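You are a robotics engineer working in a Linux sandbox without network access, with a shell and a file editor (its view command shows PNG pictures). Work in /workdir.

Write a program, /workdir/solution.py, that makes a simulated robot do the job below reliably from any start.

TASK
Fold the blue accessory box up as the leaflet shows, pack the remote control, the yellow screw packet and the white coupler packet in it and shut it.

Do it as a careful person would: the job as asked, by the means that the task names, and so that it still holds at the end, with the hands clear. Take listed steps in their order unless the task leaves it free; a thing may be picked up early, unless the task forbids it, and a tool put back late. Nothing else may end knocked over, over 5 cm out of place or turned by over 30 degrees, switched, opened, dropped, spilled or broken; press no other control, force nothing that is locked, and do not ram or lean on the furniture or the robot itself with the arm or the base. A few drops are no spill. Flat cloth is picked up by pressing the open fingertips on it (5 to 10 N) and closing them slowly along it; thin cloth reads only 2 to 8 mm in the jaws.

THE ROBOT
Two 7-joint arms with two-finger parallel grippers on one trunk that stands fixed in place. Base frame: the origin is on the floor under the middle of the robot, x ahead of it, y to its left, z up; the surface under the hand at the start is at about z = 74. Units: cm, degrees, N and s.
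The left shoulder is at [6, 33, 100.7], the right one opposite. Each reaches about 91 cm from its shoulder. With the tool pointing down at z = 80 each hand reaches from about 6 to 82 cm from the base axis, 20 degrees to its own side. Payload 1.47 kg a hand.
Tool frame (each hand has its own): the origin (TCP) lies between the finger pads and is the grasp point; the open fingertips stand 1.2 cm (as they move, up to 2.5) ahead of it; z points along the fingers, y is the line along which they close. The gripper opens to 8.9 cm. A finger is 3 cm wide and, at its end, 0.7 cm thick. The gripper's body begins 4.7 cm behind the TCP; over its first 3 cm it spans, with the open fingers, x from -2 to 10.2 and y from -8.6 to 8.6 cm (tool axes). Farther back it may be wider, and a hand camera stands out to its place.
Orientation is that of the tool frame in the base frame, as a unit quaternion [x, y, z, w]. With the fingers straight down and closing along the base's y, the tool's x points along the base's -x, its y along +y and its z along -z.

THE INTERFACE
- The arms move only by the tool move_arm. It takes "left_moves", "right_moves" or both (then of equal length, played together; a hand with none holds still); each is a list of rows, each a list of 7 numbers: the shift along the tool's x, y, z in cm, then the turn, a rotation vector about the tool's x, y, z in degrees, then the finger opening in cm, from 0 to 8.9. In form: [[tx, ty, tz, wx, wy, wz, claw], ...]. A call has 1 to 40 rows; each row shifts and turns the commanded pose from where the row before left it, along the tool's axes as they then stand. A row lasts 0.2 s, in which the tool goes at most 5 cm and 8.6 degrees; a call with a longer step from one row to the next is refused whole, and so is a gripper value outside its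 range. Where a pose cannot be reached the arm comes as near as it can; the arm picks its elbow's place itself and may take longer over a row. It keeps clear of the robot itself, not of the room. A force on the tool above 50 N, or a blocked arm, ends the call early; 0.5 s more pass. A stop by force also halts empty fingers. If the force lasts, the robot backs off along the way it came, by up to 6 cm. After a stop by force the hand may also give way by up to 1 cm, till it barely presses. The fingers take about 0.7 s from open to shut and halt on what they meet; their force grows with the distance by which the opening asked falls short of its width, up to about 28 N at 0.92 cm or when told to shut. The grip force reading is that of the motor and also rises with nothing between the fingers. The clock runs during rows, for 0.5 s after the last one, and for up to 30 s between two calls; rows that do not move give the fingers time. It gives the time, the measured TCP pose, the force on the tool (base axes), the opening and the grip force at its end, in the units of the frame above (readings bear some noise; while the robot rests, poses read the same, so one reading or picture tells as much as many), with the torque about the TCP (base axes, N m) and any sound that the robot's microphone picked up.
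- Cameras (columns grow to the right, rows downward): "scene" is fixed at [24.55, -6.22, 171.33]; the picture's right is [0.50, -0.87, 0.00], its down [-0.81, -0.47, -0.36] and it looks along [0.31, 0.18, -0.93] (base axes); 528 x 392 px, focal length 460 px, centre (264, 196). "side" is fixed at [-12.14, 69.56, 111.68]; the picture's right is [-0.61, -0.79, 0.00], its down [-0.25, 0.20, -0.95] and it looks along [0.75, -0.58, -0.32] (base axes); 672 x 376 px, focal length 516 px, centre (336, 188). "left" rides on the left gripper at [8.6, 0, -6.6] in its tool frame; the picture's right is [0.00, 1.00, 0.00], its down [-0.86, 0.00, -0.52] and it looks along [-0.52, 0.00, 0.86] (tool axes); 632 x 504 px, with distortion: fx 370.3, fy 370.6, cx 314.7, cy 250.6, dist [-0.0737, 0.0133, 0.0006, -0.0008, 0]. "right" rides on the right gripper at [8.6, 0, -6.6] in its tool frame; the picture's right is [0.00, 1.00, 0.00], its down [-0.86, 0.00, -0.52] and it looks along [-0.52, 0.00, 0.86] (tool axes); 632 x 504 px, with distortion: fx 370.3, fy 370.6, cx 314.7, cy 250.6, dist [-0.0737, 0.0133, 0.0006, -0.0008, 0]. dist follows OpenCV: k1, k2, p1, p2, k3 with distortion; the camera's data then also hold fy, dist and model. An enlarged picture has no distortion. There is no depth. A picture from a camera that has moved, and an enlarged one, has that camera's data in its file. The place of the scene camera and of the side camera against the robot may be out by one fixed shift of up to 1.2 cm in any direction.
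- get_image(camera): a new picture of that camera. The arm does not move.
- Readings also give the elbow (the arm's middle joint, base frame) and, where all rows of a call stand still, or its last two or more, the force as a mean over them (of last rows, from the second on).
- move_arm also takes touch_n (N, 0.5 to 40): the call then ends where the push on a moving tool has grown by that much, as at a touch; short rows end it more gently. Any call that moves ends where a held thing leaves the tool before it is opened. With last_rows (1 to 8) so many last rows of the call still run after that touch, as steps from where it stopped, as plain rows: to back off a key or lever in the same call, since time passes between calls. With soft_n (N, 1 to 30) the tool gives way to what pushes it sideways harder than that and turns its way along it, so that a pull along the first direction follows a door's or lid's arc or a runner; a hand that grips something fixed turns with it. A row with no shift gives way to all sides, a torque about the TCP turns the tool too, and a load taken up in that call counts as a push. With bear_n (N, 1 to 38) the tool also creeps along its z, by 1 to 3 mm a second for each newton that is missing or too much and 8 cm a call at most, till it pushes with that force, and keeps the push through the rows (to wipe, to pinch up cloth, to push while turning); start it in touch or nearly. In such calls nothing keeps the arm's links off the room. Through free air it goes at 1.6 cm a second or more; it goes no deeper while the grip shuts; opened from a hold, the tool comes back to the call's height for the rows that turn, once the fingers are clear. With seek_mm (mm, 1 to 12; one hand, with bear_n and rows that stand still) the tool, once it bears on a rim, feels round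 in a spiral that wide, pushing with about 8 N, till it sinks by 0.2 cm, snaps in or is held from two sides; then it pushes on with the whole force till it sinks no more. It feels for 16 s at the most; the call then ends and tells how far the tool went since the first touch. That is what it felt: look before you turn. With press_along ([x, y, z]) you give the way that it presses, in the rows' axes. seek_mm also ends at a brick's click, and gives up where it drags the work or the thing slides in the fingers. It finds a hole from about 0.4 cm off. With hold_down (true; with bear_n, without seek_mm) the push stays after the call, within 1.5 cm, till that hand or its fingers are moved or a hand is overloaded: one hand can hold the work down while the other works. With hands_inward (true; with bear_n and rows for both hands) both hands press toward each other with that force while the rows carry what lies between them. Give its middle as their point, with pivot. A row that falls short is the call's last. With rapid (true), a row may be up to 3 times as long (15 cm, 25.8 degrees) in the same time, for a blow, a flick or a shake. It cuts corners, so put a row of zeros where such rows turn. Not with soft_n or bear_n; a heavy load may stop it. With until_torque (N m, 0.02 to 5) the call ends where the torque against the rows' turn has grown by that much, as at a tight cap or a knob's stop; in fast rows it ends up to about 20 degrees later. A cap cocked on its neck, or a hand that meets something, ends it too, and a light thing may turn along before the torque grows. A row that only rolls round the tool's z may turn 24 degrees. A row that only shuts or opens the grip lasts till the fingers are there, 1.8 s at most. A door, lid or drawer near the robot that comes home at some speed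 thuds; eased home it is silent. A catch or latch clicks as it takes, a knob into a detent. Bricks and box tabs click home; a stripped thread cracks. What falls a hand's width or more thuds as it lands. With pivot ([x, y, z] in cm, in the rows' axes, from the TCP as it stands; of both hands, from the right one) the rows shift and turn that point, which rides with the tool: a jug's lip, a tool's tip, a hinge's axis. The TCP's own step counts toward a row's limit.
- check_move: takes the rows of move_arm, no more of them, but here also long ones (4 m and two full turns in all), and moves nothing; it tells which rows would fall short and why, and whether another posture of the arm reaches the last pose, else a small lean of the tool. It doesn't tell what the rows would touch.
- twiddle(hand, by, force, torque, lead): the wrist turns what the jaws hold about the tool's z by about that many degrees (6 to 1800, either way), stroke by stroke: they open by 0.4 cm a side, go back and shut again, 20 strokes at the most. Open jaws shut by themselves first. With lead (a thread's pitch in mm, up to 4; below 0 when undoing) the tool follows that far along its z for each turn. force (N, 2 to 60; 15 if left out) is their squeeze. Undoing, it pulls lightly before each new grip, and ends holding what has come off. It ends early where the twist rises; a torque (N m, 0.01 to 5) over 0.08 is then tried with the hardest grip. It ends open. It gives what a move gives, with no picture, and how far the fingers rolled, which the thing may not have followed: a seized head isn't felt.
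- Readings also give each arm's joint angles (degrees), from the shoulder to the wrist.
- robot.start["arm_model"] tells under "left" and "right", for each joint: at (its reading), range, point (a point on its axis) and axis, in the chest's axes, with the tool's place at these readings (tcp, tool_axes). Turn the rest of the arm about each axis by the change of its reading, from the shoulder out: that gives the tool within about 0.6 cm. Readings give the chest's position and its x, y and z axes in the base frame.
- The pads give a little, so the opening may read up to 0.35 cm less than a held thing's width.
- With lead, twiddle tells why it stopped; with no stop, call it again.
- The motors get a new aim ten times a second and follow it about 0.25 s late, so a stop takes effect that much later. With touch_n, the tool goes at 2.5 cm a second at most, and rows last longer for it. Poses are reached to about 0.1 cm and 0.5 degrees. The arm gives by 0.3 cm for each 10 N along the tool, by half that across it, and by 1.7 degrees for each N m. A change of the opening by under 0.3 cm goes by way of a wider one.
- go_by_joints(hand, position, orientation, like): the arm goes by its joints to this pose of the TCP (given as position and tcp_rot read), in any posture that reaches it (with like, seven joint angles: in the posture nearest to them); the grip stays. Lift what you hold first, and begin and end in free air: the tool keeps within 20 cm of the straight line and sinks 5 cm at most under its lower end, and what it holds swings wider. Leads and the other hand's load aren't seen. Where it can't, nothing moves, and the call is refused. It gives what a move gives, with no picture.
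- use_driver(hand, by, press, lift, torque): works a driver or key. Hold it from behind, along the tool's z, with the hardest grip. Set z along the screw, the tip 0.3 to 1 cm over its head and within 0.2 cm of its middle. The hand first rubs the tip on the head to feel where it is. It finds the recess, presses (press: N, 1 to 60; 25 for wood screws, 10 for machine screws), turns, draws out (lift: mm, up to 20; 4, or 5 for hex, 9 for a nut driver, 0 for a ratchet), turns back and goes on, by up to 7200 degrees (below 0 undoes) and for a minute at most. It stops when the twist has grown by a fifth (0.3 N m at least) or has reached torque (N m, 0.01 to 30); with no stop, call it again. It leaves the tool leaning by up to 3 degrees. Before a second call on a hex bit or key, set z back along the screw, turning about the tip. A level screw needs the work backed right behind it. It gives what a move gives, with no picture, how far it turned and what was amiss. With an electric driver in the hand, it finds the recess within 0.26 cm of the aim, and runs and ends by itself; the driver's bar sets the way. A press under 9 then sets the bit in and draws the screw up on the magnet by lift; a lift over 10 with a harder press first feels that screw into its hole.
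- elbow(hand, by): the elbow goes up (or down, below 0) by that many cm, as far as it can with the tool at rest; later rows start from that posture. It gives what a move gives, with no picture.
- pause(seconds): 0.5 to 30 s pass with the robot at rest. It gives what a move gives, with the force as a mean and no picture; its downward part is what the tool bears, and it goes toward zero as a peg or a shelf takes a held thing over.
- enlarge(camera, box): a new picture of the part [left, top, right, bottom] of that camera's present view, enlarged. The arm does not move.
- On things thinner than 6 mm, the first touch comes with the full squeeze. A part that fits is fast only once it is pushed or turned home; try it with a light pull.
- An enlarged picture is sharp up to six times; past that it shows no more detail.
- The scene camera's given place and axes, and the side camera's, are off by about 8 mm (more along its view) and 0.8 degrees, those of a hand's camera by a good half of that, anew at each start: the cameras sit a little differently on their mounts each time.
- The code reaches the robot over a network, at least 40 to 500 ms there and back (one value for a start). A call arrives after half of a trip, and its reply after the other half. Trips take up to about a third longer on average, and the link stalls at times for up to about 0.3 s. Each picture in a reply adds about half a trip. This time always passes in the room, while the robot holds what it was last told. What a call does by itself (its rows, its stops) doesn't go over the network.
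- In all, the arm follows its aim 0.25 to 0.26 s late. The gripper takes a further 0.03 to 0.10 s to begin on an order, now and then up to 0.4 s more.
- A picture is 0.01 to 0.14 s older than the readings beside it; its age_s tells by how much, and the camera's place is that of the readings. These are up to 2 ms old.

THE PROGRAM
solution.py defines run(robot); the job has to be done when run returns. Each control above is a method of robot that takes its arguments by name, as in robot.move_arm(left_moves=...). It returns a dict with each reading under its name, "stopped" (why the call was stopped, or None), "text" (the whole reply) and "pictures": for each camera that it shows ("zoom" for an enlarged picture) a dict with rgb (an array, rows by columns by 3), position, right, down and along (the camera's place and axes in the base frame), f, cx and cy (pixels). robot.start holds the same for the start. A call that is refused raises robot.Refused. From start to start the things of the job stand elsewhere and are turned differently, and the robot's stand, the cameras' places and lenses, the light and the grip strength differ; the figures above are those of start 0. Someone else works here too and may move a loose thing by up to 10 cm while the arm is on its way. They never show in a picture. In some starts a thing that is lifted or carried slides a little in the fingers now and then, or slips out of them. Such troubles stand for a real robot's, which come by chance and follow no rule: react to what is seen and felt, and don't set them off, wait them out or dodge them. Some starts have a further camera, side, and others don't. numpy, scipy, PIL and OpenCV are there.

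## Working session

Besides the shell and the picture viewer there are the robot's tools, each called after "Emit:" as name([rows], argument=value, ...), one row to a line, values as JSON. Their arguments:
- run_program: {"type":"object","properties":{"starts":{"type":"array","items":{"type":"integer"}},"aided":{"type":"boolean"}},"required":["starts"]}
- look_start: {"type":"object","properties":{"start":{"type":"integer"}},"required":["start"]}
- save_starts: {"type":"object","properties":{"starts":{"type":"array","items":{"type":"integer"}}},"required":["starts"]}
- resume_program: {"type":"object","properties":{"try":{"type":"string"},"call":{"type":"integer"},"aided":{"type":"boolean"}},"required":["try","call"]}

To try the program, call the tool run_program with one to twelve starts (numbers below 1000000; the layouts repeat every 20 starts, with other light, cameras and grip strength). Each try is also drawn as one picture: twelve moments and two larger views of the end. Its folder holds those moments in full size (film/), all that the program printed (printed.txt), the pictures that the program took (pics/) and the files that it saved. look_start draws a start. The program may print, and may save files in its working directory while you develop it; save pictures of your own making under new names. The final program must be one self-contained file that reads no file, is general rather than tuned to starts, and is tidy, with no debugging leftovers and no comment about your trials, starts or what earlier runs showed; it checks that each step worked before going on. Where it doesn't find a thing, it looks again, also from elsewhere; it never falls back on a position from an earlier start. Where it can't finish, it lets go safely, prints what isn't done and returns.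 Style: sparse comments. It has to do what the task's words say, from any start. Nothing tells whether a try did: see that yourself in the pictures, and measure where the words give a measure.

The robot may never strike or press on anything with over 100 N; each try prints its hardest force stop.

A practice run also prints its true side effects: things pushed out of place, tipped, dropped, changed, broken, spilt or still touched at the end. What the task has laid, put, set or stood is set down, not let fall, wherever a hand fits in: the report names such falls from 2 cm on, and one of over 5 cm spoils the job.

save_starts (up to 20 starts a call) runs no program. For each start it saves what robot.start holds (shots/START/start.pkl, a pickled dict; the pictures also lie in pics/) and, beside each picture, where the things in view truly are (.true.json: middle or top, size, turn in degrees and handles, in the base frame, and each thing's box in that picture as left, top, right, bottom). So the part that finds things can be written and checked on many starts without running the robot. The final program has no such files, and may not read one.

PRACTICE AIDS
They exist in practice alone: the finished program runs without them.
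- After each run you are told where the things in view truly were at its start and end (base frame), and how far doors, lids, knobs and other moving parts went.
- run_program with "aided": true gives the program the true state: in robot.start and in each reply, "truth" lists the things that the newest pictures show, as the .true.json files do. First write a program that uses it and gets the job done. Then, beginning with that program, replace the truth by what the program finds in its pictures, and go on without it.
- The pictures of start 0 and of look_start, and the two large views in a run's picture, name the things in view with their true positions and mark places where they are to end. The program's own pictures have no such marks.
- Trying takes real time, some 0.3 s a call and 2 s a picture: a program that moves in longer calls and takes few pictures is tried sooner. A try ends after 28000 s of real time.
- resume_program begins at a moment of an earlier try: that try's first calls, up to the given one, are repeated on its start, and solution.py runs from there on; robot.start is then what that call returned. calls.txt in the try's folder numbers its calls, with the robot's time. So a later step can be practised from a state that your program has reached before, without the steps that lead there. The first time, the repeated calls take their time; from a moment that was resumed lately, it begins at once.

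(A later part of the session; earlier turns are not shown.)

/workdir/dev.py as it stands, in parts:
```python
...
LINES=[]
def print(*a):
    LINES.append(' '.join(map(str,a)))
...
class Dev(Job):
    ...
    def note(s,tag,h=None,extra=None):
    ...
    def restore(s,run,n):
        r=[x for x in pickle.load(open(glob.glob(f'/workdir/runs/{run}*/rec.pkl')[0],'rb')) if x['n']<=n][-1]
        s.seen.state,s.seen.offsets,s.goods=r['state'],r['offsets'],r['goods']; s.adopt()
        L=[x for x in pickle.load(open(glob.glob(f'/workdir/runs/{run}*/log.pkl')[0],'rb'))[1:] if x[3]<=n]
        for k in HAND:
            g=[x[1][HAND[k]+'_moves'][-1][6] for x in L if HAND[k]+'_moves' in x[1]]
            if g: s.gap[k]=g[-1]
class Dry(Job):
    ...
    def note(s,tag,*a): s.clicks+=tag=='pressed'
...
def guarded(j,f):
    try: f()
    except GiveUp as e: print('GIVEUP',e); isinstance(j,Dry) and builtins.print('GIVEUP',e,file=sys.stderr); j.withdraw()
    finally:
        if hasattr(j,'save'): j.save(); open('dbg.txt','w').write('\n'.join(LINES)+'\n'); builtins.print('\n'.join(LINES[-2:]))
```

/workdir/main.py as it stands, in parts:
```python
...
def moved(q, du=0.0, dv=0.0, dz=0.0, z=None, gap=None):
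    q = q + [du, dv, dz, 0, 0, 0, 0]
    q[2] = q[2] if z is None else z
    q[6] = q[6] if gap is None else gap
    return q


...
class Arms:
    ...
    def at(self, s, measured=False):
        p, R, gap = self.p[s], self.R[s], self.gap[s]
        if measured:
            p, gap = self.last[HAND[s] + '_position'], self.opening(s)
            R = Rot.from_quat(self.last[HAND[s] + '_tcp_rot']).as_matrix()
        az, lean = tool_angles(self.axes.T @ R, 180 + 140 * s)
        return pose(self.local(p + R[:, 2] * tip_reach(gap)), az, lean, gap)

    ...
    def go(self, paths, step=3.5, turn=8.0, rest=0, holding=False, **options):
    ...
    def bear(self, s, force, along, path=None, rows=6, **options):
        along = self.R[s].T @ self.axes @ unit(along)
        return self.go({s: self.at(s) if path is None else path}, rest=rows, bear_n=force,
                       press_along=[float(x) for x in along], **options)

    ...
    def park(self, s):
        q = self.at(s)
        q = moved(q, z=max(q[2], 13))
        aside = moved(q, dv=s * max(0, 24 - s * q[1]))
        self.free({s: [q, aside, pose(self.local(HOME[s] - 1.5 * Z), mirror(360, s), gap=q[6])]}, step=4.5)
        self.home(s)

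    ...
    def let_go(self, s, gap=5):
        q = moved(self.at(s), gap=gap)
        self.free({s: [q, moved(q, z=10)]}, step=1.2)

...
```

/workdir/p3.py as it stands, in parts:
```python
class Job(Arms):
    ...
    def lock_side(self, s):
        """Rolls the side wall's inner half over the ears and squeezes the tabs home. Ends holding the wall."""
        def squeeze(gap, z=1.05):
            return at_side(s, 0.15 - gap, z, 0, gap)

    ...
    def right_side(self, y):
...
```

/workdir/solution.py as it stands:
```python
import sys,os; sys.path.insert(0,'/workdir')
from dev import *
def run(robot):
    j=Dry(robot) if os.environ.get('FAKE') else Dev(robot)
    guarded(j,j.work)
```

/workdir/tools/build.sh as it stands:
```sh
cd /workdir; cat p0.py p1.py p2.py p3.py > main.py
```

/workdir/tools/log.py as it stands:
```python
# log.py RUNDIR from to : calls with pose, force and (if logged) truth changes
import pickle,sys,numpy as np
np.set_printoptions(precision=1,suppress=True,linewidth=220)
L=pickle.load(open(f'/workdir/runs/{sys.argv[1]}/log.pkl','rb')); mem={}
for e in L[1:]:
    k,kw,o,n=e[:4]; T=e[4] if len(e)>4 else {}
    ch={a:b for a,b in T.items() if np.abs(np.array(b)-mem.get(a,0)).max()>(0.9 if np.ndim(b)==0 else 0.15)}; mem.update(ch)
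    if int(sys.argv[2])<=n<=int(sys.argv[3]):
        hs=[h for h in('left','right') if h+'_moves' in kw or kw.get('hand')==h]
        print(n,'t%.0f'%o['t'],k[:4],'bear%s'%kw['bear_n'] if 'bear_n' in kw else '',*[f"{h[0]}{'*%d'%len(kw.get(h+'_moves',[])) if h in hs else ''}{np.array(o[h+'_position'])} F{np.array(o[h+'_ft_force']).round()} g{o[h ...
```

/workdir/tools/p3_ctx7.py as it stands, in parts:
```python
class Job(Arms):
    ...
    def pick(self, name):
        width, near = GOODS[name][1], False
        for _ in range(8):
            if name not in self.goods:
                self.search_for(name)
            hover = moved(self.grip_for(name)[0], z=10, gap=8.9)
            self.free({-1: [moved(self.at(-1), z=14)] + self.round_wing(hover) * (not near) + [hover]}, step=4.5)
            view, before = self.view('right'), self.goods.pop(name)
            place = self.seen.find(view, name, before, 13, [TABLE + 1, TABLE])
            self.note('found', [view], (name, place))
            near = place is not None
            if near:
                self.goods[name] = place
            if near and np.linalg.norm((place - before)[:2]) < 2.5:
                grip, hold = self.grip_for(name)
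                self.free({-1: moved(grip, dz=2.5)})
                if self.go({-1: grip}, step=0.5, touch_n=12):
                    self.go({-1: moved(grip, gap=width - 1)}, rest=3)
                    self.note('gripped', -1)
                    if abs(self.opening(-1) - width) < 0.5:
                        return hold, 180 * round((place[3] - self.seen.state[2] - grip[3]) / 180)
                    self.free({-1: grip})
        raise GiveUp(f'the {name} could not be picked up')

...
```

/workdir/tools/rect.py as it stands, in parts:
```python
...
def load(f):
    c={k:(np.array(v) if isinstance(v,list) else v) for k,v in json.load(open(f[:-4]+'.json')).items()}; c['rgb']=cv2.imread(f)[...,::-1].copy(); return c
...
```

Emit:
run_program(starts=[52,53,100,106], aided=true)

```text
start 52: the program ran to its end; ended at 489 s after 197 calls; force stops 0; side effects: none; picture: runs/058_start52/film.png
truly, at the start (base frame, cm): blue accessory box middle [46.1, 20.2, 74.1], turned -104.0 degrees; remote control middle [61.0, -3.4, 75.8], turned -90.0 degrees; blue accessory box inside top [46.4, 20.1, 74.3], turned -104.0 degrees; yellow screw packet middle [61.0, -10.8, 75.8], turned -90.0 degrees; white coupler packet middle [61.0, -18.3, 75.8], turned -90.0 degrees; blue accessory box left back ear middle [58.4, 29.7, 74.1], turned to 0.0 degrees (shut 90.0, open 0.0); blue accessory box left outer wall middle [49.4, 33.3, 74.1], turned to 0.0 degrees (shut 90.0, open 0.0); blue accessory box left wall top middle [50.4, 37.1, 74.1], turned to 0.0 degrees (shut 90.0, open 0.0); blue accessory box back wall middle [55.6, 17.8, 74.1], turned to -0.0 degrees (shut 90.0, open 0.0); blue accessory box left lid wing middle [67.7, 26.5, 74.1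], turned to 0.0 degrees (shut 90.0, open 0.0); blue accessory box left inner wall middle [51.3, 40.9, 74.1], turned to 0.0 degrees (shut 90.0, open 0.0); blue accessory box lid middle [64.9, 15.4, 74.1], turned to -0.0 degrees (shut 90.0, open 0.0); blue accessory box left front ear middle [39.7, 34.4, 74.1], turned to -0.0 degrees (shut 90.0, open 0.0); blue accessory box front wall middle [36.6, 22.6, 74.1], turned to 0.0 degrees (shut 90.0, open 0.0); blue accessory box right inner wall middle [40.8, -0.6, 74.1], turned to 0.0 degrees (shut 90.0, open 0.0); blue accessory box right back ear middle [52.4, 5.9, 74.1], turned to 0.0 degrees (shut 90.0, open 0.0)
truly, at the end (base frame, cm): blue accessory box middle [42.4, 13.7, 74.1], turned -91.0 degrees; remote control middle [61.0, -3.4, 75.8], turned -90.0 degrees; blue accessory box inside top [42.8, 13.7, 74.3], turned -91.0 degrees; yellow screw packet middle [61.0, -10.8, 75.8], turned -90.0 degrees; white coupler packet middle [61.0, -18.3, 75.8], turned -90.0 degrees; red t-shirt middle [42.0, -37.0, 77.3]; blue accessory box left lid wing middle [49.0, 25.1, 87.5], turned to 1.1 degrees (shut 90.0, open 0.0); grey washing basket middle [43.0, -37.6, 76.0], turned -90.0 degrees; blue accessory box left wall top middle [42.5, 23.2, 81.5], turned to 77.9 degrees (shut 90.0, open 0.0); blue accessory box left front ear middle [38.7, 23.2, 78.0], turned to 89.6 degrees (shut 90.0, open 0.0); blue accessory box left outer wall middle [42.5, 23.5, 77.8], turned to 89.7 degrees (shut 90.0, open 0.0); blue accessory box left inner wall middle [42.5, 22.8, 78.0], turned to 101.4 degrees (shut 90.0, open 0.0); blue accessory box tuck flap middle [49.2, 13.6, 96.7], turned to 0.1 degrees (shut 90.0, open 0.0); blue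 accessory box left back ear middle [46.0, 23.2, 77.8], turned to 89.6 degrees (shut 90.0, open 0.0); blue accessory box right inner wall middle [42.2, -7.7, 74.3], turned to 0.6 degrees (shut 90.0, open 0.0); blue accessory box right lid wing middle [48.8, 2.2, 87.5], turned to 1.3 degrees (shut 90.0, open 0.0)
truly, parts that move: blue accessory box left back ear turns from 90 (shut) to 0 (open) degrees: 0 at the start, -0.2 to 152.2 on the way, 89.6 at the end; blue accessory box left outer wall turns from 90 (shut) to 0 (open) degrees: 0 at the start, -0.8 to 90.3 on the way, 89.7 at the end; blue accessory box left wall top turns from 90 (shut) to 0 (open) degrees: 0 at the start, 0 to 99.5 on the way, 77.9 at the end; blue accessory box back wall turns from 90 (shut) to 0 (open) degrees: -0 at the start, -0.1 to 136.2 on the way, 87.9 at the end; blue accessory box left lid wing turns from 90 (shut) to 0 (open) degrees: 0 at the start, 0 to 1.6 on the way, 1.1 at the end; blue accessory box left inner wall turns from 90 (shut) to 0 (open) degrees: 0 at the start, 0 to 110.3 on the way, 101.4 at the end; blue accessory box lid turns from 90 (shut) to 0 (open) degrees: -0 at the start, -0.8 to 1.3 on the way, 0.4 at the end; blue accessory box left front ear turns from 90 (shut) to 0 (open) degrees: -0 at the start, -0.6 to 168 on the way, 89.6 at the end
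GIVEUP the left wall did not lock
t 488.6 real 1204

start 53: the program ran to its end; ended at 862 s after 370 calls; force stops 0; side effects: none; picture: runs/058_start53/film.png
truly, at the start (base frame, cm): blue accessory box middle [47.6, 11.8, 74.1], turned -99.0 degrees; remote control middle [66.0, -13.4, 75.8], turned -90.0 degrees; blue accessory box inside top [48.0, 11.7, 74.3], turned -99.0 degrees; yellow screw packet middle [66.0, -20.8, 75.8], turned -90.0 degrees; white coupler packet middle [66.0, -28.3, 75.8], turned -90.0 degrees; blue accessory box front wall middle [38.0, 13.3, 74.1], turned to 0.0 degrees (shut 90.0, open 0.0); blue accessory box back wall middle [57.3, 10.2, 74.1], turned to -0.0 degrees (shut 90.0, open 0.0); blue accessory box right outer wall middle [45.5, -1.5, 74.1], turned to 0.0 degrees (shut 90.0, open 0.0); blue accessory box right front ear middle [36.2, 1.2, 74.1], turned to -0.0 degrees (shut 90.0, open 0.0); blue accessory box left outer wall middle [49.8, 25.1, 74.1], turned to 0.0 degrees (shut 90.0, open 0.0); blue accessory box left front ear middle [40.0, 25.4, 74.1], turned to -0.0 degrees (shut 90.0, open 0.0); goods board middle [65.0, -20.8, 74.5], turned -90.0 degrees; blue accessory box right back ear middle [55.2, -1.8, 74.1], turned to 0.0 degrees (shut 90.0, open 0.0); blue accessory box right wall top middle [44.9, -5.5, 74.1], turned to 0.0 degrees (shut 90.0, open 0.0); blue accessory box left back ear middle [59.1, 22.4, 74.1], turned to 0.0 degrees (shut 90.0, open 0.0); blue accessory box left wall top middle [50.4, 29.1, 74.1], turned to 0.0 degrees (shut 90.0, open 0.0)
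truly, at the end (base frame, cm): blue accessory box middle [41.9, 13.3, 74.1], turned -90.0 degrees; remote control middle [42.2, 13.1, 75.1], turned -90.0 degrees; blue accessory box inside top [42.3, 13.3, 74.3], turned -90.0 degrees; yellow screw packet middle [42.2, 18.9, 75.1], turned -93.0 degrees; white coupler packet middle [42.3, 7.4, 75.1], turned -87.0 degrees; red t-shirt middle [47.0, -47.0, 77.3]; blue accessory box left wall top middle [41.9, 22.8, 81.5], turned to 88.8 degrees (shut 90.0, open 0.0); grey washing basket middle [48.0, -47.6, 76.0], turned -90.0 degrees; blue accessory box left outer wall middle [41.9, 23.1, 77.8], turned to 89.6 degrees (shut 90.0, open 0.0); blue accessory box left front ear middle [38.5, 22.8, 77.7], turned to 89.5 degrees (shut 90.0, open 0.0); blue accessory box left lid wing middle [41.9, 22.0, 78.7], turned to 89.2 degrees (shut 90.0, open 0.0); blue accessory box left inner wall middle [41.9, 22.4, 77.9], turned to 90.7 degrees (shut 90.0, open 0.0); blue accessory box left back ear middle [45.2, 22.8, 77.6], turned to 89.6 degrees (shut 90.0, open 0.0); goods board middle [65.0, -20.8, 74.5], turned -90.0 degrees; blue accessory box lid middle [41.9, 13.3, 81.4], turned to 89.0 degrees (shut 90.0, open 0.0); blue accessory box right wall top middle [41.9, 3.7, 81.5], turned to 86.7 degrees (shut 90.0, open 0.0)
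truly, parts that move: blue accessory box front wall turns from 90 (shut) to 0 (open) degrees: 0 at the start, -25.2 to 134.7 on the way, 89.3 at the end; blue accessory box back wall turns from 90 (shut) to 0 (open) degrees: -0 at the start, -0.1 to 136.7 on the way, 91 at the end; blue accessory box right outer wall turns from 90 (shut) to 0 (open) degrees: 0 at the start, -0.8 to 90.2 on the way, 89.6 at the end; blue accessory box right front ear turns from 90 (shut) to 0 (open) degrees: -0 at the start, -5.3 to 165.6 on the way, 89.5 at the end; blue accessory box left outer wall turns from 90 (shut) to 0 (open) degrees: 0 at the start, -1.5 to 90.3 on the way, 89.6 at the end; blue accessory box left front ear turns from 90 (shut) to 0 (open) degrees: -0 at the start, -0.6 to 166.1 on the way, 89.5 at the end; blue accessory box right back ear turns from 90 (shut) to 0 (open) degrees: 0 at the start, 0 to 153.7 on the way, 89.6 at the end; blue accessory box right wall top turns from 90 (shut) to 0 (open) degrees: 0 at the start, 0 to 98.6 on the way, 86.7 at the end
[368] lid felt: r[-3.7  0.   7.9] F[-0. -0. -0.] g0.00 
t 861.8 real 1975

start 100: the program ran to its end; ended at 855 s after 378 calls; force stops 0; side effects: none; picture: runs/058_start100/film.png
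truly, at the start (base frame, cm): blue accessory box middle [38.7, 15.6, 74.1], turned -89.0 degrees; remote control middle [59.8, -2.4, 75.8], turned -82.0 degrees; blue accessory box inside top [39.1, 15.6, 74.3], turned -89.0 degrees; yellow screw packet middle [60.9, -9.7, 75.8], turned -82.0 degrees; white coupler packet middle [62.0, -17.1, 75.8], turned -82.0 degrees; blue accessory box back wall middle [48.5, 15.8, 74.1], turned to -0.0 degrees (shut 90.0, open 0.0); blue accessory box left back ear middle [48.1, 28.1, 74.1], turned to 0.0 degrees (shut 90.0, open 0.0); blue accessory box left outer wall middle [38.4, 29.1, 74.1], turned to 0.0 degrees (shut 90.0, open 0.0); blue accessory box right inner wall middle [39.1, -5.8, 74.1], turned to 0.0 degrees (shut 90.0, open 0.0); blue accessory box front wall middle [28.9, 15.4, 74.1], turned to 0.0 degrees (shut 90.0, open 0.0); blue accessory box right back ear middle [48.6, 3.6, 74.1], turned to 0.0 degrees (shut 90.0, open 0.0); blue accessory box lid middle [58.1, 16.0, 74.1], turned to -0.0 degrees (shut 90.0, open 0.0); red t-shirt middle [37.0, -37.0, 77.3]; blue accessory box left wall top middle [38.3, 33.1, 74.1], turned to 0.0 degrees (shut 90.0, open 0.0); blue accessory box right outer wall middle [38.9, 2.1, 74.1], turned to 0.0 degrees (shut 90.0, open 0.0); blue accessory box left front ear middle [28.7, 27.7, 74.1], turned to -0.0 degrees (shut 90.0, open 0.0)
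truly, at the end (base frame, cm): blue accessory box middle [41.8, 14.8, 74.1], turned -93.0 degrees; remote control middle [42.1, 14.9, 75.1], turned -93.0 degrees; blue accessory box inside top [42.2, 14.8, 74.3], turned -93.0 degrees; yellow screw packet middle [42.1, 20.8, 75.1], turned -96.0 degrees; white coupler packet middle [42.2, 8.9, 75.1], turned -84.0 degrees; red t-shirt middle [37.0, -37.0, 77.3]; grey washing basket middle [38.0, -37.6, 76.0], turned -90.0 degrees; blue accessory box left wall top middle [42.2, 24.3, 81.4], turned to 90.8 degrees (shut 90.0, open 0.0); blue accessory box left front ear middle [38.8, 24.5, 77.7], turned to 89.5 degrees (shut 90.0, open 0.0); blue accessory box left outer wall middle [42.2, 24.7, 77.8], turned to 89.6 degrees (shut 90.0, open 0.0); blue accessory box left lid wing middle [42.2, 23.6, 78.6], turned to 89.2 degrees (shut 90.0, open 0.0); blue accessory box left inner wall middle [42.2, 24.0, 77.8], turned to 88.6 degrees (shut 90.0, open 0.0); blue accessory box left back ear middle [45.5, 24.2, 77.6], turned to 89.6 degrees (shut 90.0, open 0.0); teal t-shirt middle [62.4, 60.1, 77.2]; blue accessory box lid middle [41.8, 14.8, 81.3], turned to 90.0 degrees (shut 90.0, open 0.0); blue accessory box tuck flap middle [35.9, 15.1, 77.9], turned to 89.7 degrees (shut 90.0, open 0.0)
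truly, parts that move: blue accessory box back wall turns from 90 (shut) to 0 (open) degrees: -0 at the start, -0.1 to 136.4 on the way, 91 at the end; blue accessory box left back ear turns from 90 (shut) to 0 (open) degrees: 0 at the start, -0.3 to 153.7 on the way, 89.6 at the end; blue accessory box left outer wall turns from 90 (shut) to 0 (open) degrees: 0 at the start, -1 to 90.3 on the way, 89.6 at the end; blue accessory box right inner wall turns from 90 (shut) to 0 (open) degrees: 0 at the start, 0 to 110.2 on the way, 91.2 at the end; blue accessory box front wall turns from 90 (shut) to 0 (open) degrees: 0 at the start, -25.1 to 135.4 on the way, 89.3 at the end; blue accessory box right back ear turns from 90 (shut) to 0 (open) degrees: 0 at the start, 0 to 153.4 on the way, 89.6 at the end; blue accessory box lid turns from 90 (shut) to 0 (open) degrees: -0 at the start, -4.8 to 90 on the way, 90 at the end; blue accessory box left wall top turns from 90 (shut) to 0 (open) degrees: 0 at the start, 0 to 98.9 on the way, 90.8 at the end
[376] lid felt: r[-4.  -0.1  7.7] F[ 0. -0.  0.] g0.03 
t 855.3 real 1899

start 106: the program ran to its end; ended at 815 s after 362 calls; force stops 0; side effects: none; picture: runs/058_start106/film.png
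truly, at the start (base frame, cm): blue accessory box middle [47.3, 22.8, 74.1], turned -74.0 degrees; remote control middle [73.4, 7.6, 75.8], turned -85.0 degrees; blue accessory box inside top [47.7, 22.9, 74.3], turned -74.0 degrees; yellow screw packet middle [74.0, 0.3, 75.8], turned -85.0 degrees; white coupler packet middle [74.6, -7.2, 75.8], turned -85.0 degrees; cable bar middle [58.5, -79.0, 74.5], turned -90.0 degrees; patch panel middle [67.5, -79.0, 78.6], turned -90.0 degrees; blue accessory box left front ear middle [34.5, 31.8, 74.1], turned to -0.0 degrees (shut 90.0, open 0.0); blue accessory box front wall middle [37.9, 20.0, 74.1], turned to 0.0 degrees (shut 90.0, open 0.0); blue accessory box left outer wall middle [43.5, 35.7, 74.1], turned to 0.0 degrees (shut 90.0, open 0.0); blue accessory box left wall top middle [42.4, 39.5, 74.1], turned to 0.0 degrees (shut 90.0, open 0.0); blue accessory box left inner wall middle [41.3, 43.3, 74.1], turned to 0.0 degrees (shut 90.0, open 0.0); blue accessory box left back ear middle [53.1, 37.2, 74.1], turned to 0.0 degrees (shut 90.0, open 0.0); red t-shirt middle [52.0, -27.0, 77.3]; blue accessory box right front ear middle [41.4, 8.3, 74.1], turned to -0.0 degrees (shut 90.0, open 0.0); blue accessory box back wall middle [56.7, 25.5, 74.1], turned to -0.0 degrees (shut 90.0, open 0.0)
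truly, at the end (base frame, cm): blue accessory box middle [41.8, 15.1, 74.1], turned -92.0 degrees; remote control middle [42.2, 15.3, 75.1], turned -92.0 degrees; blue accessory box inside top [42.2, 15.1, 74.3], turned -92.0 degrees; yellow screw packet middle [42.2, 21.1, 75.1], turned -95.0 degrees; white coupler packet middle [41.8, 9.6, 75.1], turned -90.0 degrees; red t-shirt middle [52.0, -27.0, 77.3]; blue accessory box left wall top middle [42.1, 24.6, 81.5], turned to 89.0 degrees (shut 90.0, open 0.0); grey washing basket middle [53.0, -27.6, 76.0], turned -90.0 degrees; blue accessory box left outer wall middle [42.1, 24.9, 77.8], turned to 89.6 degrees (shut 90.0, open 0.0); blue accessory box left front ear middle [38.7, 24.7, 77.7], turned to 89.6 degrees (shut 90.0, open 0.0); blue accessory box left lid wing middle [42.1, 23.8, 78.7], turned to 89.4 degrees (shut 90.0, open 0.0); blue accessory box left inner wall middle [42.1, 24.2, 77.9], turned to 90.5 degrees (shut 90.0, open 0.0); blue accessory box left back ear middle [45.4, 24.5, 77.6], turned to 89.6 degrees (shut 90.0, open 0.0); blue accessory box lid middle [41.8, 15.1, 81.5], turned to 88.8 degrees (shut 90.0, open 0.0); blue accessory box tuck flap middle [35.9, 15.2, 78.2], turned to 90.9 degrees (shut 90.0, open 0.0); blue accessory box front wall middle [35.6, 15.3, 77.8], turned to 89.3 degrees (shut 90.0, open 0.0)
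truly, parts that move: blue accessory box left front ear turns from 90 (shut) to 0 (open) degrees: -0 at the start, -1.7 to 167 on the way, 89.6 at the end; blue accessory box front wall turns from 90 (shut) to 0 (open) degrees: 0 at the start, -25.3 to 135.7 on the way, 89.3 at the end; blue accessory box left outer wall turns from 90 (shut) to 0 (open) degrees: 0 at the start, -1 to 90.3 on the way, 89.6 at the end; blue accessory box left wall top turns from 90 (shut) to 0 (open) degrees: 0 at the start, 0 to 98 on the way, 89 at the end; blue accessory box left inner wall turns from 90 (shut) to 0 (open) degrees: 0 at the start, 0 to 105.3 on the way, 90.5 at the end; blue accessory box left back ear turns from 90 (shut) to 0 (open) degrees: 0 at the start, -0.3 to 151.3 on the way, 89.6 at the end; blue accessory box right front ear turns from 90 (shut) to 0 (open) degrees: -0 at the start, -7.6 to 167.5 on the way, 89.6 at the end; blue accessory box back wall turns from 90 (shut) to 0 (open) degrees: -0 at the start, -0.6 to 136.4 on the way, 91 at the end
[360] lid felt: r[-3.9  0.1  7.8] F[0. 0. 0.] g0.00  box[-0.  -0.1 -0.7]
t 815.2 real 1833
```

```bash
cd /workdir && cp tools/final_057.py solution.py; tail -32 runs/058_start52/dbg.txt | cut -c1-220; echo; for s in 53 100 106; do tail -8 runs/058_start$s/dbg.txt | cut -c1-200; done
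```

```text
[109] nudge off: l[13.7 22.  10.3] F[-1.  1. -0.] g0.00 bw=69
[113] look: [42.7 14.1 -0.3] sh[0.6 0.7 0.6] e[-0.13 -0.03 -0.28] lfe=93.6/92 lbe=84.3/84
[121] look: [42.7 14.1 -0.3] sh[1.] e[-0.12  0.09 -0.29] fw=76.2/nan bw=67.7/nan
[124] look: [42.7 14.1 -0.3] sh[0.8 0.6] e[-0.1   0.08 -0.25]
[126] pinched: l[-6.   3.   3.3] F[0. 0. 0.] g0.29 25N fw=90 bw=66
[131] ear over: r[-3.2 -6.2  2.2] F[ 1. -0.  0.] g0.00 rfe=168
[135] nudge off: r[ 13.5 -22.1  10.4] F[ 0. -1. -0.] g0.00 rfe=92 bw=69
[137] ear over: r[ 4.9 -6.   3.1] F[-1. -0.  1.] g0.00 rbe=158 bw=56
[144] nudge off: r[ 13.5 -21.9  10.3] F[ 0. -0. -0.] g0.00 bw=74
[148] look: [42.5 14.2 -0.9] sh[0.6 0.7 0.7] e[-0.13  0.09 -0.87] rfe=92.9/92 rbe=87.1/86
[152] ears pinched: r[ 0.3 -9.5  2. ] F[-0. -1.  0.] g0.33 26N rbe=91 box[ 0.1 -0.1  0.9]
[153] drag: l[-6.1  2.9  3.2] F[ 4.  0. -0.] g0.33 25N r[ 0.2 -9.5  1.4] F[-4. -2. 25.] g0.33 25N fw=92 bw=80 box[ 0.  -0.1  0.9]
[154] drag: l[-6.1  2.9  3.2] F[ 4. -0.  1.] g0.33 25N r[ 0.1 -9.5  0.3] F[-5. -0. 30.] g0.33 25N rfe=90 bw=91 box[ 0.  -0.1  0.9]
[161] eased: l[-6.2  2.9  3.2] F[-2. -0.  5.] g0.32 25N r[-0.2 -9.7  0.6] F[ 2. -0. -0.] g0.31 25N fw=89 bw=89
[166] look: [42.2 13.9 -1.4] sh[0.5 0.5 1. ] e[-0.07 -0.07 -0.45] fw=88.9/89 bw=90.7/89 rbe=82.5/90
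[170] rolled: l[-2.3 22.5  3.7] F[ 1. -0.  1.] g0.00 r[ 0.2 -9.7  0.9] F[-0.  0.  0.] g0.26 26N row=12
[171] side 60: l[-2.3 16.6 10.5] F[ 0.  0. -1.] g0.00 r[ 0.1 -9.5  0.6] F[-1. -0.  0.] g0.37 26N liw=6 row=1 lwt=7 low=56 box[-0.  -0.   1.4]
[174] look: [42.  13.8 -0.6] sh[0.5 0.6 0.9] e[-0.16 -0.07 -0.63] bw=88.3/89 low=58.9/56 rbe=80.2/90!
[176] roll 120: l[-2.4  7.8  5.4] F[-0. -0.  2.] g4.68 0N lwt=99 liw=19 low=90 lbe=90 box[0.2 0.1 0.6]
   >> 177 stopped in row 6 (left hand): the held thing left the tool
   >> 178 stopped in row 4 (left hand): the held thing left the tool
[180] squeezed: l[-2.3  9.5  1.5] F[ 1. -1.  3.] g1.13 7N liw=109 lwt=69
[181] pressed: l[-2.3  9.4  1.2] F[-2.  1.  6.] g1.13 7N 
[183] relaxed: l[-2.2  9.6  1.7] F[ 0.  0. -0.] g3.04 0N 
[184] squeezed: l[-2.2  9.4  1.4] F[-0. -0.  0.] g1.07 6N 
[185] pressed: l[-2.   9.3  1.2] F[-2.  2.  4.] g1.07 6N 
[187] relaxed: l[-2.1  9.3  1.6] F[0. 0. 0.] g3.03 0N 
[188] squeezed: l[-2.1  9.3  1.3] F[-1. -0.  3.] g1.09 5N 
[189] pressed: l[-2.   9.2  1.2] F[-3.  0.  8.] g1.09 5N 
[191] relaxed: l[-2.2  9.4  1.7] F[-0. -0. -0.] g2.94 0N liw=102 lwt=77 box[ 0.3 -0.1  0.6]
GIVEUP the left wall did not lock
t 488.6 real 1204

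[353] look: [41.9 13.3 -0.3] sh[0.5 0.5] e[-0.04  0.01 -0.33] l=86.4/88 tf=100.1/nan
[355] lid felt: r[-3.8 -0.1  7.6] F[-0.  0.  1.] g0.00 
[358] look: [41.9 13.2 -0.3] sh[0.5] e[-0.02 -0.08 -0.32] l=77.3/89! llw=78.0/89! rlw=89.0/nan
FORCED
[360] squared: l[ 7.7 -0.1  5.6] F[ 0.  1. -0.] g0.00 r[-7.9  0.1  5.9] F[-2. -1.  0.] g0.00 
[366] look: [41.8 13.1 -0.3] sh[0.5] e[-0.08 -0.15 -0.29] l=78.0/89! llw=79.6/89!
[368] lid felt: r[-3.7  0.   7.9] F[-0. -0. -0.] g0.00 
t 861.8 real 1975
[361] lid pressed: r[-3.8 -0.   7.4] F[-0. -1.  1.] g0.03 l=90 tf=90
[363] lid felt: r[-3.8 -0.   7.7] F[ 0. -0.  0.] g0.03 
[366] look: [41.8 14.9 -3.2] sh[0.9] e[ 0.04  0.13 -0.21] llw=89.0/89 rlw=89.0/nan
FORCED
[368] squared: l[ 7.6 -0.   5.7] F[ 2.  0. -0.] g0.00 r[-7.9  0.   5.6] F[-1. -1. -0.] g0.03 
[374] look: [41.8 15.  -2.9] sh[0.9] e[0.01 0.15 0.11]
[376] lid felt: r[-4.  -0.1  7.7] F[ 0. -0.  0.] g0.03 
t 855.3 real 1899
[345] look: [41.9 15.3 -1.7] sh[0.7 0.6] e[-0.    0.19  0.25] l=87.3/86 tf=91.4/93
[347] lid felt: r[-4.  -0.1  7.6] F[-0.  0.  1.] g0.00 l=89 tf=91
[350] look: [41.9 15.2 -1.8] sh[0.6] e[-0.04  0.1   0.21] llw=89.0/89 rlw=89.0/nan
FORCED
[352] squared: l[ 7.6 -0.1  5.7] F[ 2. -0. -1.] g0.01 r[-7.9  0.1  5.8] F[-2.  0. -1.] g0.00 fw=89
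[358] look: [41.8 15.2 -1.3] sh[0.6] e[0.02 0.13 0.71]
[360] lid felt: r[-3.9  0.1  7.8] F[0. 0. 0.] g0.00  box[-0.  -0.1 -0.7]
t 815.2 real 1833
```

```bash
cd /workdir && python tools/log.py 058_start52 150 197 both | cut -c1-250; sed -n '/def lock_side/,/def left_side/p' p3.py
```

```text
150 t377 go_b  l[36.4 17.2 79.7] F[-0. -0.  3.] g0.3 r*0[ 40. -30. 103.] F[-1. -0.  0.] g0.0 
151 t383 move  l[36.4 17.2 79.7] F[ 0. -0.  1.] g0.3 r*27[42.6  4.7 78.5] F[ 1.  1. -0.] g3.4 
152 t386 move  l[36.4 17.2 79.7] F[-0.  1.  2.] g0.3 r*7[42.6  4.7 78.5] F[ 0. -2. -0.] g0.3  rfe=91 rbe=91
153 t389 move bear26 l[36.5 17.2 79.7] F[ 2. -0.  0.] g0.3 r*13[42.5  4.7 77.8] F[-5. -1. 26.] g0.3  fw=92 bw=80
154 t392 move bear33 l[36.5 17.2 79.7] F[ 3. -1.  1.] g0.3 r*10[42.4  4.6 76.7] F[-5. -0. 31.] g0.3  rfe=90 rbe=90 bw=91
155 t394 move  l[36.5 17.2 79.7] F[ 3. -0.  1.] g0.3 r*6[42.4  4.5 76.8] F[ 2.  5. 17.] g0.3 
156 t396 move  l[36.5 17.1 79.7] F[ 2. -2.  2.] g0.3 r*5[42.3  4.3 76.8] F[1. 5. 9.] g0.3  rfe=88 rbe=88
157 t398 move  l[36.4 17.1 79.7] F[-0. -2.  4.] g0.3 r*4[42.1  4.2 76.8] F[2. 5. 3.] g0.4  blu=[42.4 13.9 74.2 -1.   0. ]
158 t399 move  l[36.4 17.  79.7] F[-3. -4.  4.] g0.3 r*4[42.1  4.  76.9] F[1. 6. 1.] g0.4  rfe=87 fw=91
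159 t401 move  l[36.4 17.  79.7] F[-4. -4.  8.] g0.3 r*4[42.  4. 77.] F[2. 5. 0.] g0.4  blu=[42.4 13.7 74.3 -2.   1. ]
160 t402 move  l[36.4 17.1 79.7] F[-3.  0.  4.] g0.3 r*3[42.1  4.4 76.9] F[ 3. -1.  0.] g0.3  blu=[42.5 13.9 74.2 -1.   0. ] rfe=90 rbe=90 bw=90
161 t404 move  l*1[36.2 17.1 79.7] F[-2. -0.  5.] g0.3 r[42.1  4.5 77.1] F[ 2. -0. -0.] g0.3  blu=[42.5 13.9 74.3 -1.   1. ] fw=89
162 t407 move  l*8[36.1 17.3 86.4] F[ 0.  0. -0.] g4.0 r[42.1  4.5 77. ] F[ 0. -0. -1.] g0.3  blu=[42.3 14.  74.3 -1.   1. ]
163 t409 move  l*4[41.9 27.6 92.9] F[ 0. -0.  0.] g0.0 r[42.1  4.5 77. ] F[ 0. -0. -0.] g0.3 
167 t417 move  l*18[ 38.   45.9 104.2] F[-0. -0.  0.] g0.0 r[42.1  4.5 77. ] F[ 0.  1. -1.] g0.3 
168 t418 go_b  l*0[ 38.  46. 103.] F[0. 0. 1.] g0.0 r[42.1  4.5 77. ] F[ 0. -0.  0.] g0.3 
169 t421 move  l*9[40.8 43.5 95.5] F[ 0. -0.  1.] g0.0 r*9[42.2  3.5 77.3] F[-0. -0.  1.] g0.3  blu=[42.4 13.5 77.  -1.  15. ] row=12 rwt=1
170 t423 move  l*8[40.6 38.4 79.3] F[ 1. -0.  1.] g0.0 r[42.1  3.6 77.3] F[-0.  0.  0.] g0.3 
171 t426 move  l*9[39.9 31.8 86.5] F[ 0.  0. -1.] g0.0 r*9[42.1  4.4 77. ] F[-1. -0.  0.] g0.4  blu=[42.2 13.9 74.3  0.   1. ] liw=6 row=1 lwt=7 low=56
175 t434 move  l*21[39.3 23.4 82.9] F[2. 0. 2.] g7.0 r[42.1  4.4 77. ] F[-1. -0.  0.] g0.4  blu=[42.1 13.9 74.2  0.   0. ] lwt=71 liw=12 low=90 lbe=90
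176 t437 move  l*9[39.3 21.9 81.7] F[-0. -0.  2.] g4.7 r[42.1  4.4 77. ] F[-0.  1.  1.] g0.4  lwt=99 liw=19
177 t439 move  l*19[39.2 22.  80.9] F[-0.  0. -0.] g3.7 r[42.1  4.4 77. ] F[-0. -1. -1.] g0.4 stopped in row 6 (left hand): the held thing left the tool;  rfe=91 liw=40 bw=88
178 t440 move  l*16[39.4 21.9 80.6] F[ 0.  1. -1.] g3.6 r[42.1  4.3 77. ] F[-1. -1. -1.] g0.4 stopped in row 4 (left hand): the held thing left the tool;  lfe=91 liw=43
179 t444 move  l*15[39.3 22.2 77.9] F[-1. -0.  1.] g3.4 r[42.1  4.3 77. ] F[0. 1. 0.] g0.4  blu=[42.3 13.8 74.1 -1.   0. ] lfe=90 liw=59 rfe=90
180 t447 move  l*9[39.4 23.3 78. ] F[ 0. -1.  5.] g1.1 r[42.1  4.3 77. ] F[-1.  1.  1.] g0.4  liw=109 lwt=69
181 t449 move  l*9[39.4 23.3 77.6] F[-2.  1.  6.] g1.1 r[42.1  4.3 77. ] F[0. 0. 2.] g0.4 stopped in row 7 (left hand): the force on the tool changed  fw=88
182 t451 move  l*2[39.4 23.4 78.1] F[-0. -0. -2.] g0.9 r[42.2  4.3 77.1] F[0. 0. 3.] g0.4  blu=[42.4 13.9 74.5 -1.   1. ] liw=110
183 t453 move  l*5[39.4 23.4 78.1] F[ 0. -1.  1.] g3.0 r[42.1  4.3 77. ] F[0. 0. 1.] g0.3  blu=[42.3 13.8 74.2 -1.   0. ]
184 t455 move  l*9[39.4 23.3 77.8] F[-1. -1.  1.] g1.1 r[42.1  4.3 77. ] F[-0. -0. -0.] g0.3 
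185 t458 move  l*9[39.6 23.2 77.6] F[-2.  2.  4.] g1.1 r[42.1  4.2 77. ] F[ 0. -1.  0.] g0.3 stopped in row 7 (left hand): the force on the tool changed 
186 t459 move  l*2[39.5 23.4 78.2] F[ 0. -1. -4.] g1.0 r[42.2  4.4 77.2] F[0. 1. 2.] g0.3  blu=[42.3 13.9 74.5 -1.   1. ]
187 t461 move  l*5[39.6 23.2 78. ] F[ 0.  1. -0.] g3.0 r[42.1  4.2 77. ] F[ 1. -0.  0.] g0.2  blu=[42.3 13.7 74.1 -1.   0. ]
188 t464 move  l*9[39.5 23.1 77.8] F[-2. -0.  4.] g1.1 r[42.1  4.2 77. ] F[ 0. -1.  1.] g0.3  rfe=91
189 t466 move  l*9[39.6 23.1 77.6] F[-3.  0.  8.] g1.1 r[42.1  4.2 77. ] F[ 1. -1. -0.] g0.3 stopped in row 6 (left hand): the force on the tool changed 
190 t468 move  l*2[39.4 23.4 78.2] F[ 1.  0. -4.] g1.0 r[42.2  4.4 77.2] F[-0.  0.  4.] g0.3  blu=[42.3 13.9 74.6  0.   1. ]
191 t470 move  l*5[39.4 23.2 78.2] F[ 0.  0. -0.] g2.9 r[42.2  4.2 77. ] F[ 0. -0.  1.] g0.3  blu=[42.3 13.7 74.2  0.   0. ] liw=102 rfe=90 lwt=77
192 t473 move  l*10[37.  23.4 89.7] F[ 1.  0. -0.] g4.0 r[42.2  4.2 77. ] F[-0. -0. -0.] g0.3  blu=[42.4 13.7 74.2 -1.   0. ]
193 t476 move  l*10[ 38.2  46.3 103.9] F[-1. -0.  0.] g4.0 r[42.2  4.2 77. ] F[ 0.  0. -0.] g0.3 
194 t478 go_b  l*0[ 38.  46. 103.] F[-0. -0. -0.] g4.0 r[42.2  4.2 77. ] F[ 1. -1. -0.] g0.3  liw=102
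195 t481 move  l[ 38.  46. 103.] F[-0.  0.  1.] g4.0 r*10[42.1  4.2 88.9] F[ 0. -0. -1.] g3.0  rbe=86 fw=83 lwt=78
196 t487 move  l[ 38.  46. 103.] F[-0. -0.  0.] g4.0 r*29[ 40.  -30.  104.1] F[-0.  0. -0.] g3.0 
197 t489 go_b  l[ 38.  46. 103.] F[ 0. -0. -0.] g4.0 r*0[ 40. -30. 103.] F[ 0. -0.  0.] g3.0 
    def lock_side(self, s):
        """Rolls the side wall's inner half over the ears and squeezes the tabs home. Ends holding the wall."""
        def squeeze(gap, z=1.05):
            return at_side(s, 0.15 - gap, z, 0, gap)

        over = (2.5, 12, 30, 0, FINGER), (0, 12.6, 30, 2, FINGER), (-2.6, 11.7, 30, 5, FINGER), (-4, 9.8, 26, 7, FINGER / 2), (-4.2, 8, 20, 7)
        self.go({s: [at_side(s, *p) for p in over]}, step=0.6)
        self.go({s: [at_side(s, -4.3, 6.8, 14, 5.6), at_side(s, -4.2, 5.2, 6, 4.6)]}, step=0.3)
        self.note('roll 120', s)
        self.clicks = 0
        self.go({s: [squeeze(3.6, 3.6), squeeze(3.5, 2), squeeze(3.3)]}, step=0.25, rest=2)
        for _ in range(3):
            self.go({s: [squeeze(2), squeeze(0.85)]}, step=0.25, rest=3)
            self.note('squeezed', s)
            if not self.clicks:
                self.go({s: moved(squeeze(0.85), dz=-0.9)}, step=0.15, rest=3, touch_n=30)
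                self.note('pressed', s)
            if not self.clicks:
                self.free({s: moved(self.at(s), z=1.8, gap=0)})
                self.go({s: moved(self.at(s), gap=3)}, rest=4)
                self.note('relaxed', s)
            if self.clicks:
                break
        else:
            raise GiveUp(f'the {HAND[s]} wall did not lock')
        # The palm presses the rim level.
        self.free({s: squeeze(0.85)}, step=0.25)
        self.go({s: moved(squeeze(0.85), dz=-2.1)}, step=0.15, rest=3, touch_n=28)
        self.note('levelled', s)
        self.free({s: moved(squeeze(0.85), z=1.8, gap=1.5)}, step=0.3)
        self.go({s: moved(self.at(s), gap=0)}, rest=3)
        self.note('regripped', s)
        for panel in ('outer', 'rim', 'inner', 'front ear', 'back ear'):
            self.locked.append(f'{HAND[s]} {panel}')
            self.seen[self.locked[-1]] = 90

    def left_side(self):
```

```bash
cd /workdir && cat > tools/locks.py <<'E'
import pickle,glob,sys,re,numpy as np
for d in sorted(sum([glob.glob(f'/workdir/runs/{p}_start*') for p in sys.argv[1:]],[])):
    try: L=pickle.load(open(d+'/log.pkl','rb')); txt=open(d+'/dbg.txt').read()
    except Exception: continue
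    tags={int(a):b for a,b in re.findall(r'\[(\d+)\] (roll 120|squeezed|pressed|relaxed|levelled|regripped|\w+ed2)',txt)}
    T={}; out=[]; side=0
    for e in L[1:]:
        T.update(e[4]); t=tags.get(e[3])
        if t=='roll 120': side+=1; c='lr'[min(side,2)-1]; out.append(f"\n  {c} fw{T['fw']:.1f} bw{T['bw']:.1f}")
        elif t and t!='regripped':
            h='left' if c=='l' else 'right'; o=e[2]
            out.append(f"{t[:3]}{T[c+'wt']:.0f}/{T[c+'iw']:.0f}"+(f" z{o[h+'_position'][2]-74:.1f} F{o[h+'_ft_force'][2]:.0f}" if t!='relaxed' else '')+(f" g{o[h+'_finger_gap']:.2f}" if t=='squeezed' else '')+('!' if o['stopped'] else '')+' CLICK'*str(o.get('heard')).count('click')+' |')
    print(d.split('/')[-1],*out)
E
python tools/locks.py 055 056 058 | sed 's/CLICK CLICK/CC/g'; python - <<'E'
import pickle
L=pickle.load(open('/workdir/runs/058_start52/log.pkl','rb'))
for e in L[1:]:
    if e[3] in(181,185,189): print(e[2]['stopped'], e[2]['left_moment'])
E
```

```text
055_start40 
  l fw88.5 bw89.6 squ72/108 z4.0 F3 g0.93 | pre91/89 z3.4 F8! | lev93/88 z3.4 F7! | 
  r fw88.0 bw89.2 squ69/110 z4.0 F3 g1.02 | pre69/110 z3.7 F15 | rel69/109 | squ70/110 z4.0 F0 g0.99 | pre86/95 z3.4 F9 | lev86/95 z3.4 F18 |
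055_start48 
  l fw88.7 bw88.6 squ69/109 z3.9 F3 g1.17 | pre69/109 z3.6 F5! | rel78/101 | squ80/100 z3.9 F1 g0.92 CC | lev92/89 z3.4 F6! | 
  r fw88.3 bw88.1 squ69/109 z4.0 F3 g1.12 | pre69/109 z3.6 F12 | rel78/102 | squ80/100 z4.0 F-0 g0.97 CC | lev85/96 z3.4 F16 |
055_start50 
  l fw88.6 bw87.2 squ81/99 z3.9 F0 g0.97 CC | lev94/86 z3.3 F7! | 
  r fw87.0 bw85.4 squ69/109 z4.0 F4 g1.07 | pre69/110 z3.7 F12 | rel78/102 | squ80/100 z4.0 F0 g0.96 CC | lev81/100 z3.5 F21 |
055_start52 
  l fw88.3 bw89.0 squ69/110 z3.9 F-1 g1.09 | pre69/110 z3.6 F6! | rel78/102 | squ79/102 z3.8 F-0 g0.96 | pre91/90 z3.4 F7! CC | lev93/87 z3.4 F7! | 
  r fw87.5 bw88.2 squ69/109 z4.0 F8 g1.07 | pre69/109 z3.6 F12 | rel77/102 | squ80/101 z3.9 F1 g0.96 | pre84/96 z3.4 F12 | lev84/96 z3.4 F16 |
055_start54 
  l fw90.0 bw85.4 squ69/108 z3.9 F1 g1.16 | pre69/109 z3.5 F7! | rel77/102 | squ79/101 z3.8 F0 g0.98 | pre87/94 z3.4 F8! CC | lev88/92 z3.4 F8! | 
  r fw89.3 bw84.1 squ69/109 z4.0 F4 g1.13 | pre69/109 z3.6 F14 | rel75/104 | squ78/103 z3.9 F0 g0.98 | pre80/100 z3.5 F10 CC | lev86/94 z3.4 F21 |
055_start55 
  l fw88.5 bw88.7 squ69/109 z3.9 F0 g1.14 | pre69/110 z3.6 F8! | rel78/102 | squ80/100 z3.9 F3 g0.97 CC | lev85/95 z3.5 F-0! | 
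  r fw87.2 bw87.2 squ69/109 z4.0 F3 g1.08 | pre69/110 z3.6 F13 | rel77/102 | squ79/101 z4.0 F-0 g0.95 | pre80/101 z3.9 F12 | rel80/100 | squ80/100 z4.0 F-0 g0.99 CC | lev80/100 z3.5 F19 |
056_start53 
  l fw88.9 bw89.1 squ69/108 z3.8 F6 g1.22 | pre69/109 z3.5 F8! | rel78/101 | squ81/99 z3.8 F-1 g0.92 | lev81/98 z3.5 F6! | 
  r fw87.8 bw88.0 squ69/107 z4.1 F6 g1.29 | pre70/109 z3.6 F14 | rel69/109 | squ78/103 z3.9 F2 g0.96 | pre80/100 z3.5 F14 CC | lev86/94 z3.4 F2! |
056_start55 
  l fw88.4 bw89.3 squ69/109 z4.0 F2 g1.11 | pre69/109 z3.6 F5! | rel77/102 | squ79/101 z3.8 F0 g0.95 | pre81/99 z3.5 F23 CC | lev85/95 z3.5 F0! | 
  r fw87.4 bw88.0 squ69/109 z4.1 F4 g1.12 | pre69/109 z3.6 F11 | rel78/102 | squ80/100 z4.0 F2 g0.98 CC | lev83/98 z3.5 F0! |
056_start56 
  l fw88.8 bw86.8 squ72/108 z3.8 F1 g0.92 | pre91/89 z3.3 F25 | lev91/89 z3.4 F4! | 
  r fw88.0 bw85.8 squ80/100 z3.9 F1 g0.96 CC | lev81/99 z3.5 F1! |
056_start58 
  l fw89.2 bw87.3 squ69/109 z3.9 F1 g1.14 | pre69/109 z3.6 F7! | rel78/101 | squ80/101 z3.8 F3 g0.96 | pre86/95 z3.4 F21 | lev92/88 z3.4 F5! | 
  r fw88.8 bw86.4 squ69/108 z4.0 F3 g1.14 | pre70/109 z3.6 F11 | rel78/102 | squ80/101 z3.9 F-1 g0.98 | pre81/99 z3.5 F9 CC | lev89/91 z3.4 F2! |
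058_start100 
  l fw88.9 bw86.4 squ72/108 z3.9 F0 g0.93 | pre92/88 z3.4 F8! | lev92/88 z3.4 F6! | 
  r fw87.7 bw84.8 squ70/106 z4.0 F3 g1.37 | pre70/107 z3.7 F14 | rel77/102 | squ80/100 z3.8 F-0 g0.97 CC | lev89/91 z3.4 F2! |
058_start106 
  l fw89.0 bw85.4 squ75/105 z3.9 F2 g0.98 | pre81/99 z3.5 F18 CC | lev89/91 z3.4 F4! | 
  r fw88.4 bw84.6 squ69/110 z4.0 F4 g1.04 | pre85/95 z3.4 F12 | lev89/91 z3.4 F2! |
058_start52 
  l fw88.8 bw88.9 squ69/109 z4.0 F5 g1.13 | pre69/109 z3.6 F6! | rel69/109 | squ69/110 z3.8 F1 g1.07 | pre69/110 z3.6 F4! | rel69/109 | squ69/110 z3.8 F4 g1.09 | pre69/110 z3.6 F8! | rel77/102 |
058_start53 
  l fw88.7 bw85.0 squ69/109 z4.0 F3 g1.16 | pre69/109 z3.6 F6! | rel69/109 | squ69/110 z3.8 F-1 g1.08 | pre69/110 z3.6 F5! | rel76/104 | squ78/102 z3.8 F2 g0.96 | pre90/90 z3.4 F7! CC | lev91/89 z3.4 F7! | 
  r fw88.7 bw85.2 squ70/106 z4.2 F6 g1.35 | pre70/108 z3.7 F14 | rel78/102 | squ80/100 z4.0 F1 g0.96 | lev88/93 z3.4 F2! |
stopped in row 7 (left hand): the force on the tool changed by as much as was asked; the commanded pose now lies on the row's line, as far along as the tool got [0.05, 0.23, 0.05]
stopped in row 7 (left hand): the force on the tool changed by as much as was asked; the commanded pose now lies on the row's line, as far along as the tool got [0.01, 0.2, -0.09]
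stopped in row 6 (left hand): the force on the tool changed by as much as was asked; the commanded pose now lies on the row's line, as far along as the tool got [0.02, 0.26, -0.01]
```

```bash
cd /workdir && python - <<'E'
s=open('p3.py').read()
s=s.replace("""        for _ in range(3):
            self.go({s: [squeeze(2), squeeze(0.85)]}, step=0.25, rest=3)""","""        for _ in range(8):
            self.go({s: [squeeze(2), squeeze(0.85)]}, step=0.25, rest=3)""")
s=s.replace("""                self.go({s: moved(self.at(s), gap=3)}, rest=4)
                self.note('relaxed', s)""","""                self.note('pinched2', s)
                self.go({s: moved(self.at(s), gap=0.85)}, rest=4)
                self.note('eased2', s)
                self.go({s: moved(self.at(s), gap=3)}, rest=4)
                self.note('relaxed', s)""")
s=s.replace("""        self.note('levelled', s)
""","""        self.note('levelled', s)
        self.bear(s, 30, -Z, rows=8)
        self.note('borne', s)
""")
open('p3.py','w').write(s)
E
sh tools/build.sh; sed -n 172,177p runs/058_start52/calls.txt | cut -c1-100; cat > solution.py <<'E'
import sys,os; sys.path.insert(0,'/workdir')
from dev import *
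import builtins
def run(robot):
    j=Dev(robot,174); j.restore('058_start52',174)
    def f():
        j.note('begin'); j.lock_side(1); j.right_side(21.7); j.let_go(-1,3); j.park(-1); j.let_go(1,3); j.note('end')
    guarded(j,f); builtins.print('\n'.join(l[:150] for l in LINES))
E
```

```text
172 426.3 s enlarge
173 426.8 s get_image
174 427.3 s get_image
175 434.0 s move_arm
176 436.6 s move_arm
177 438.6 s move_arm
```

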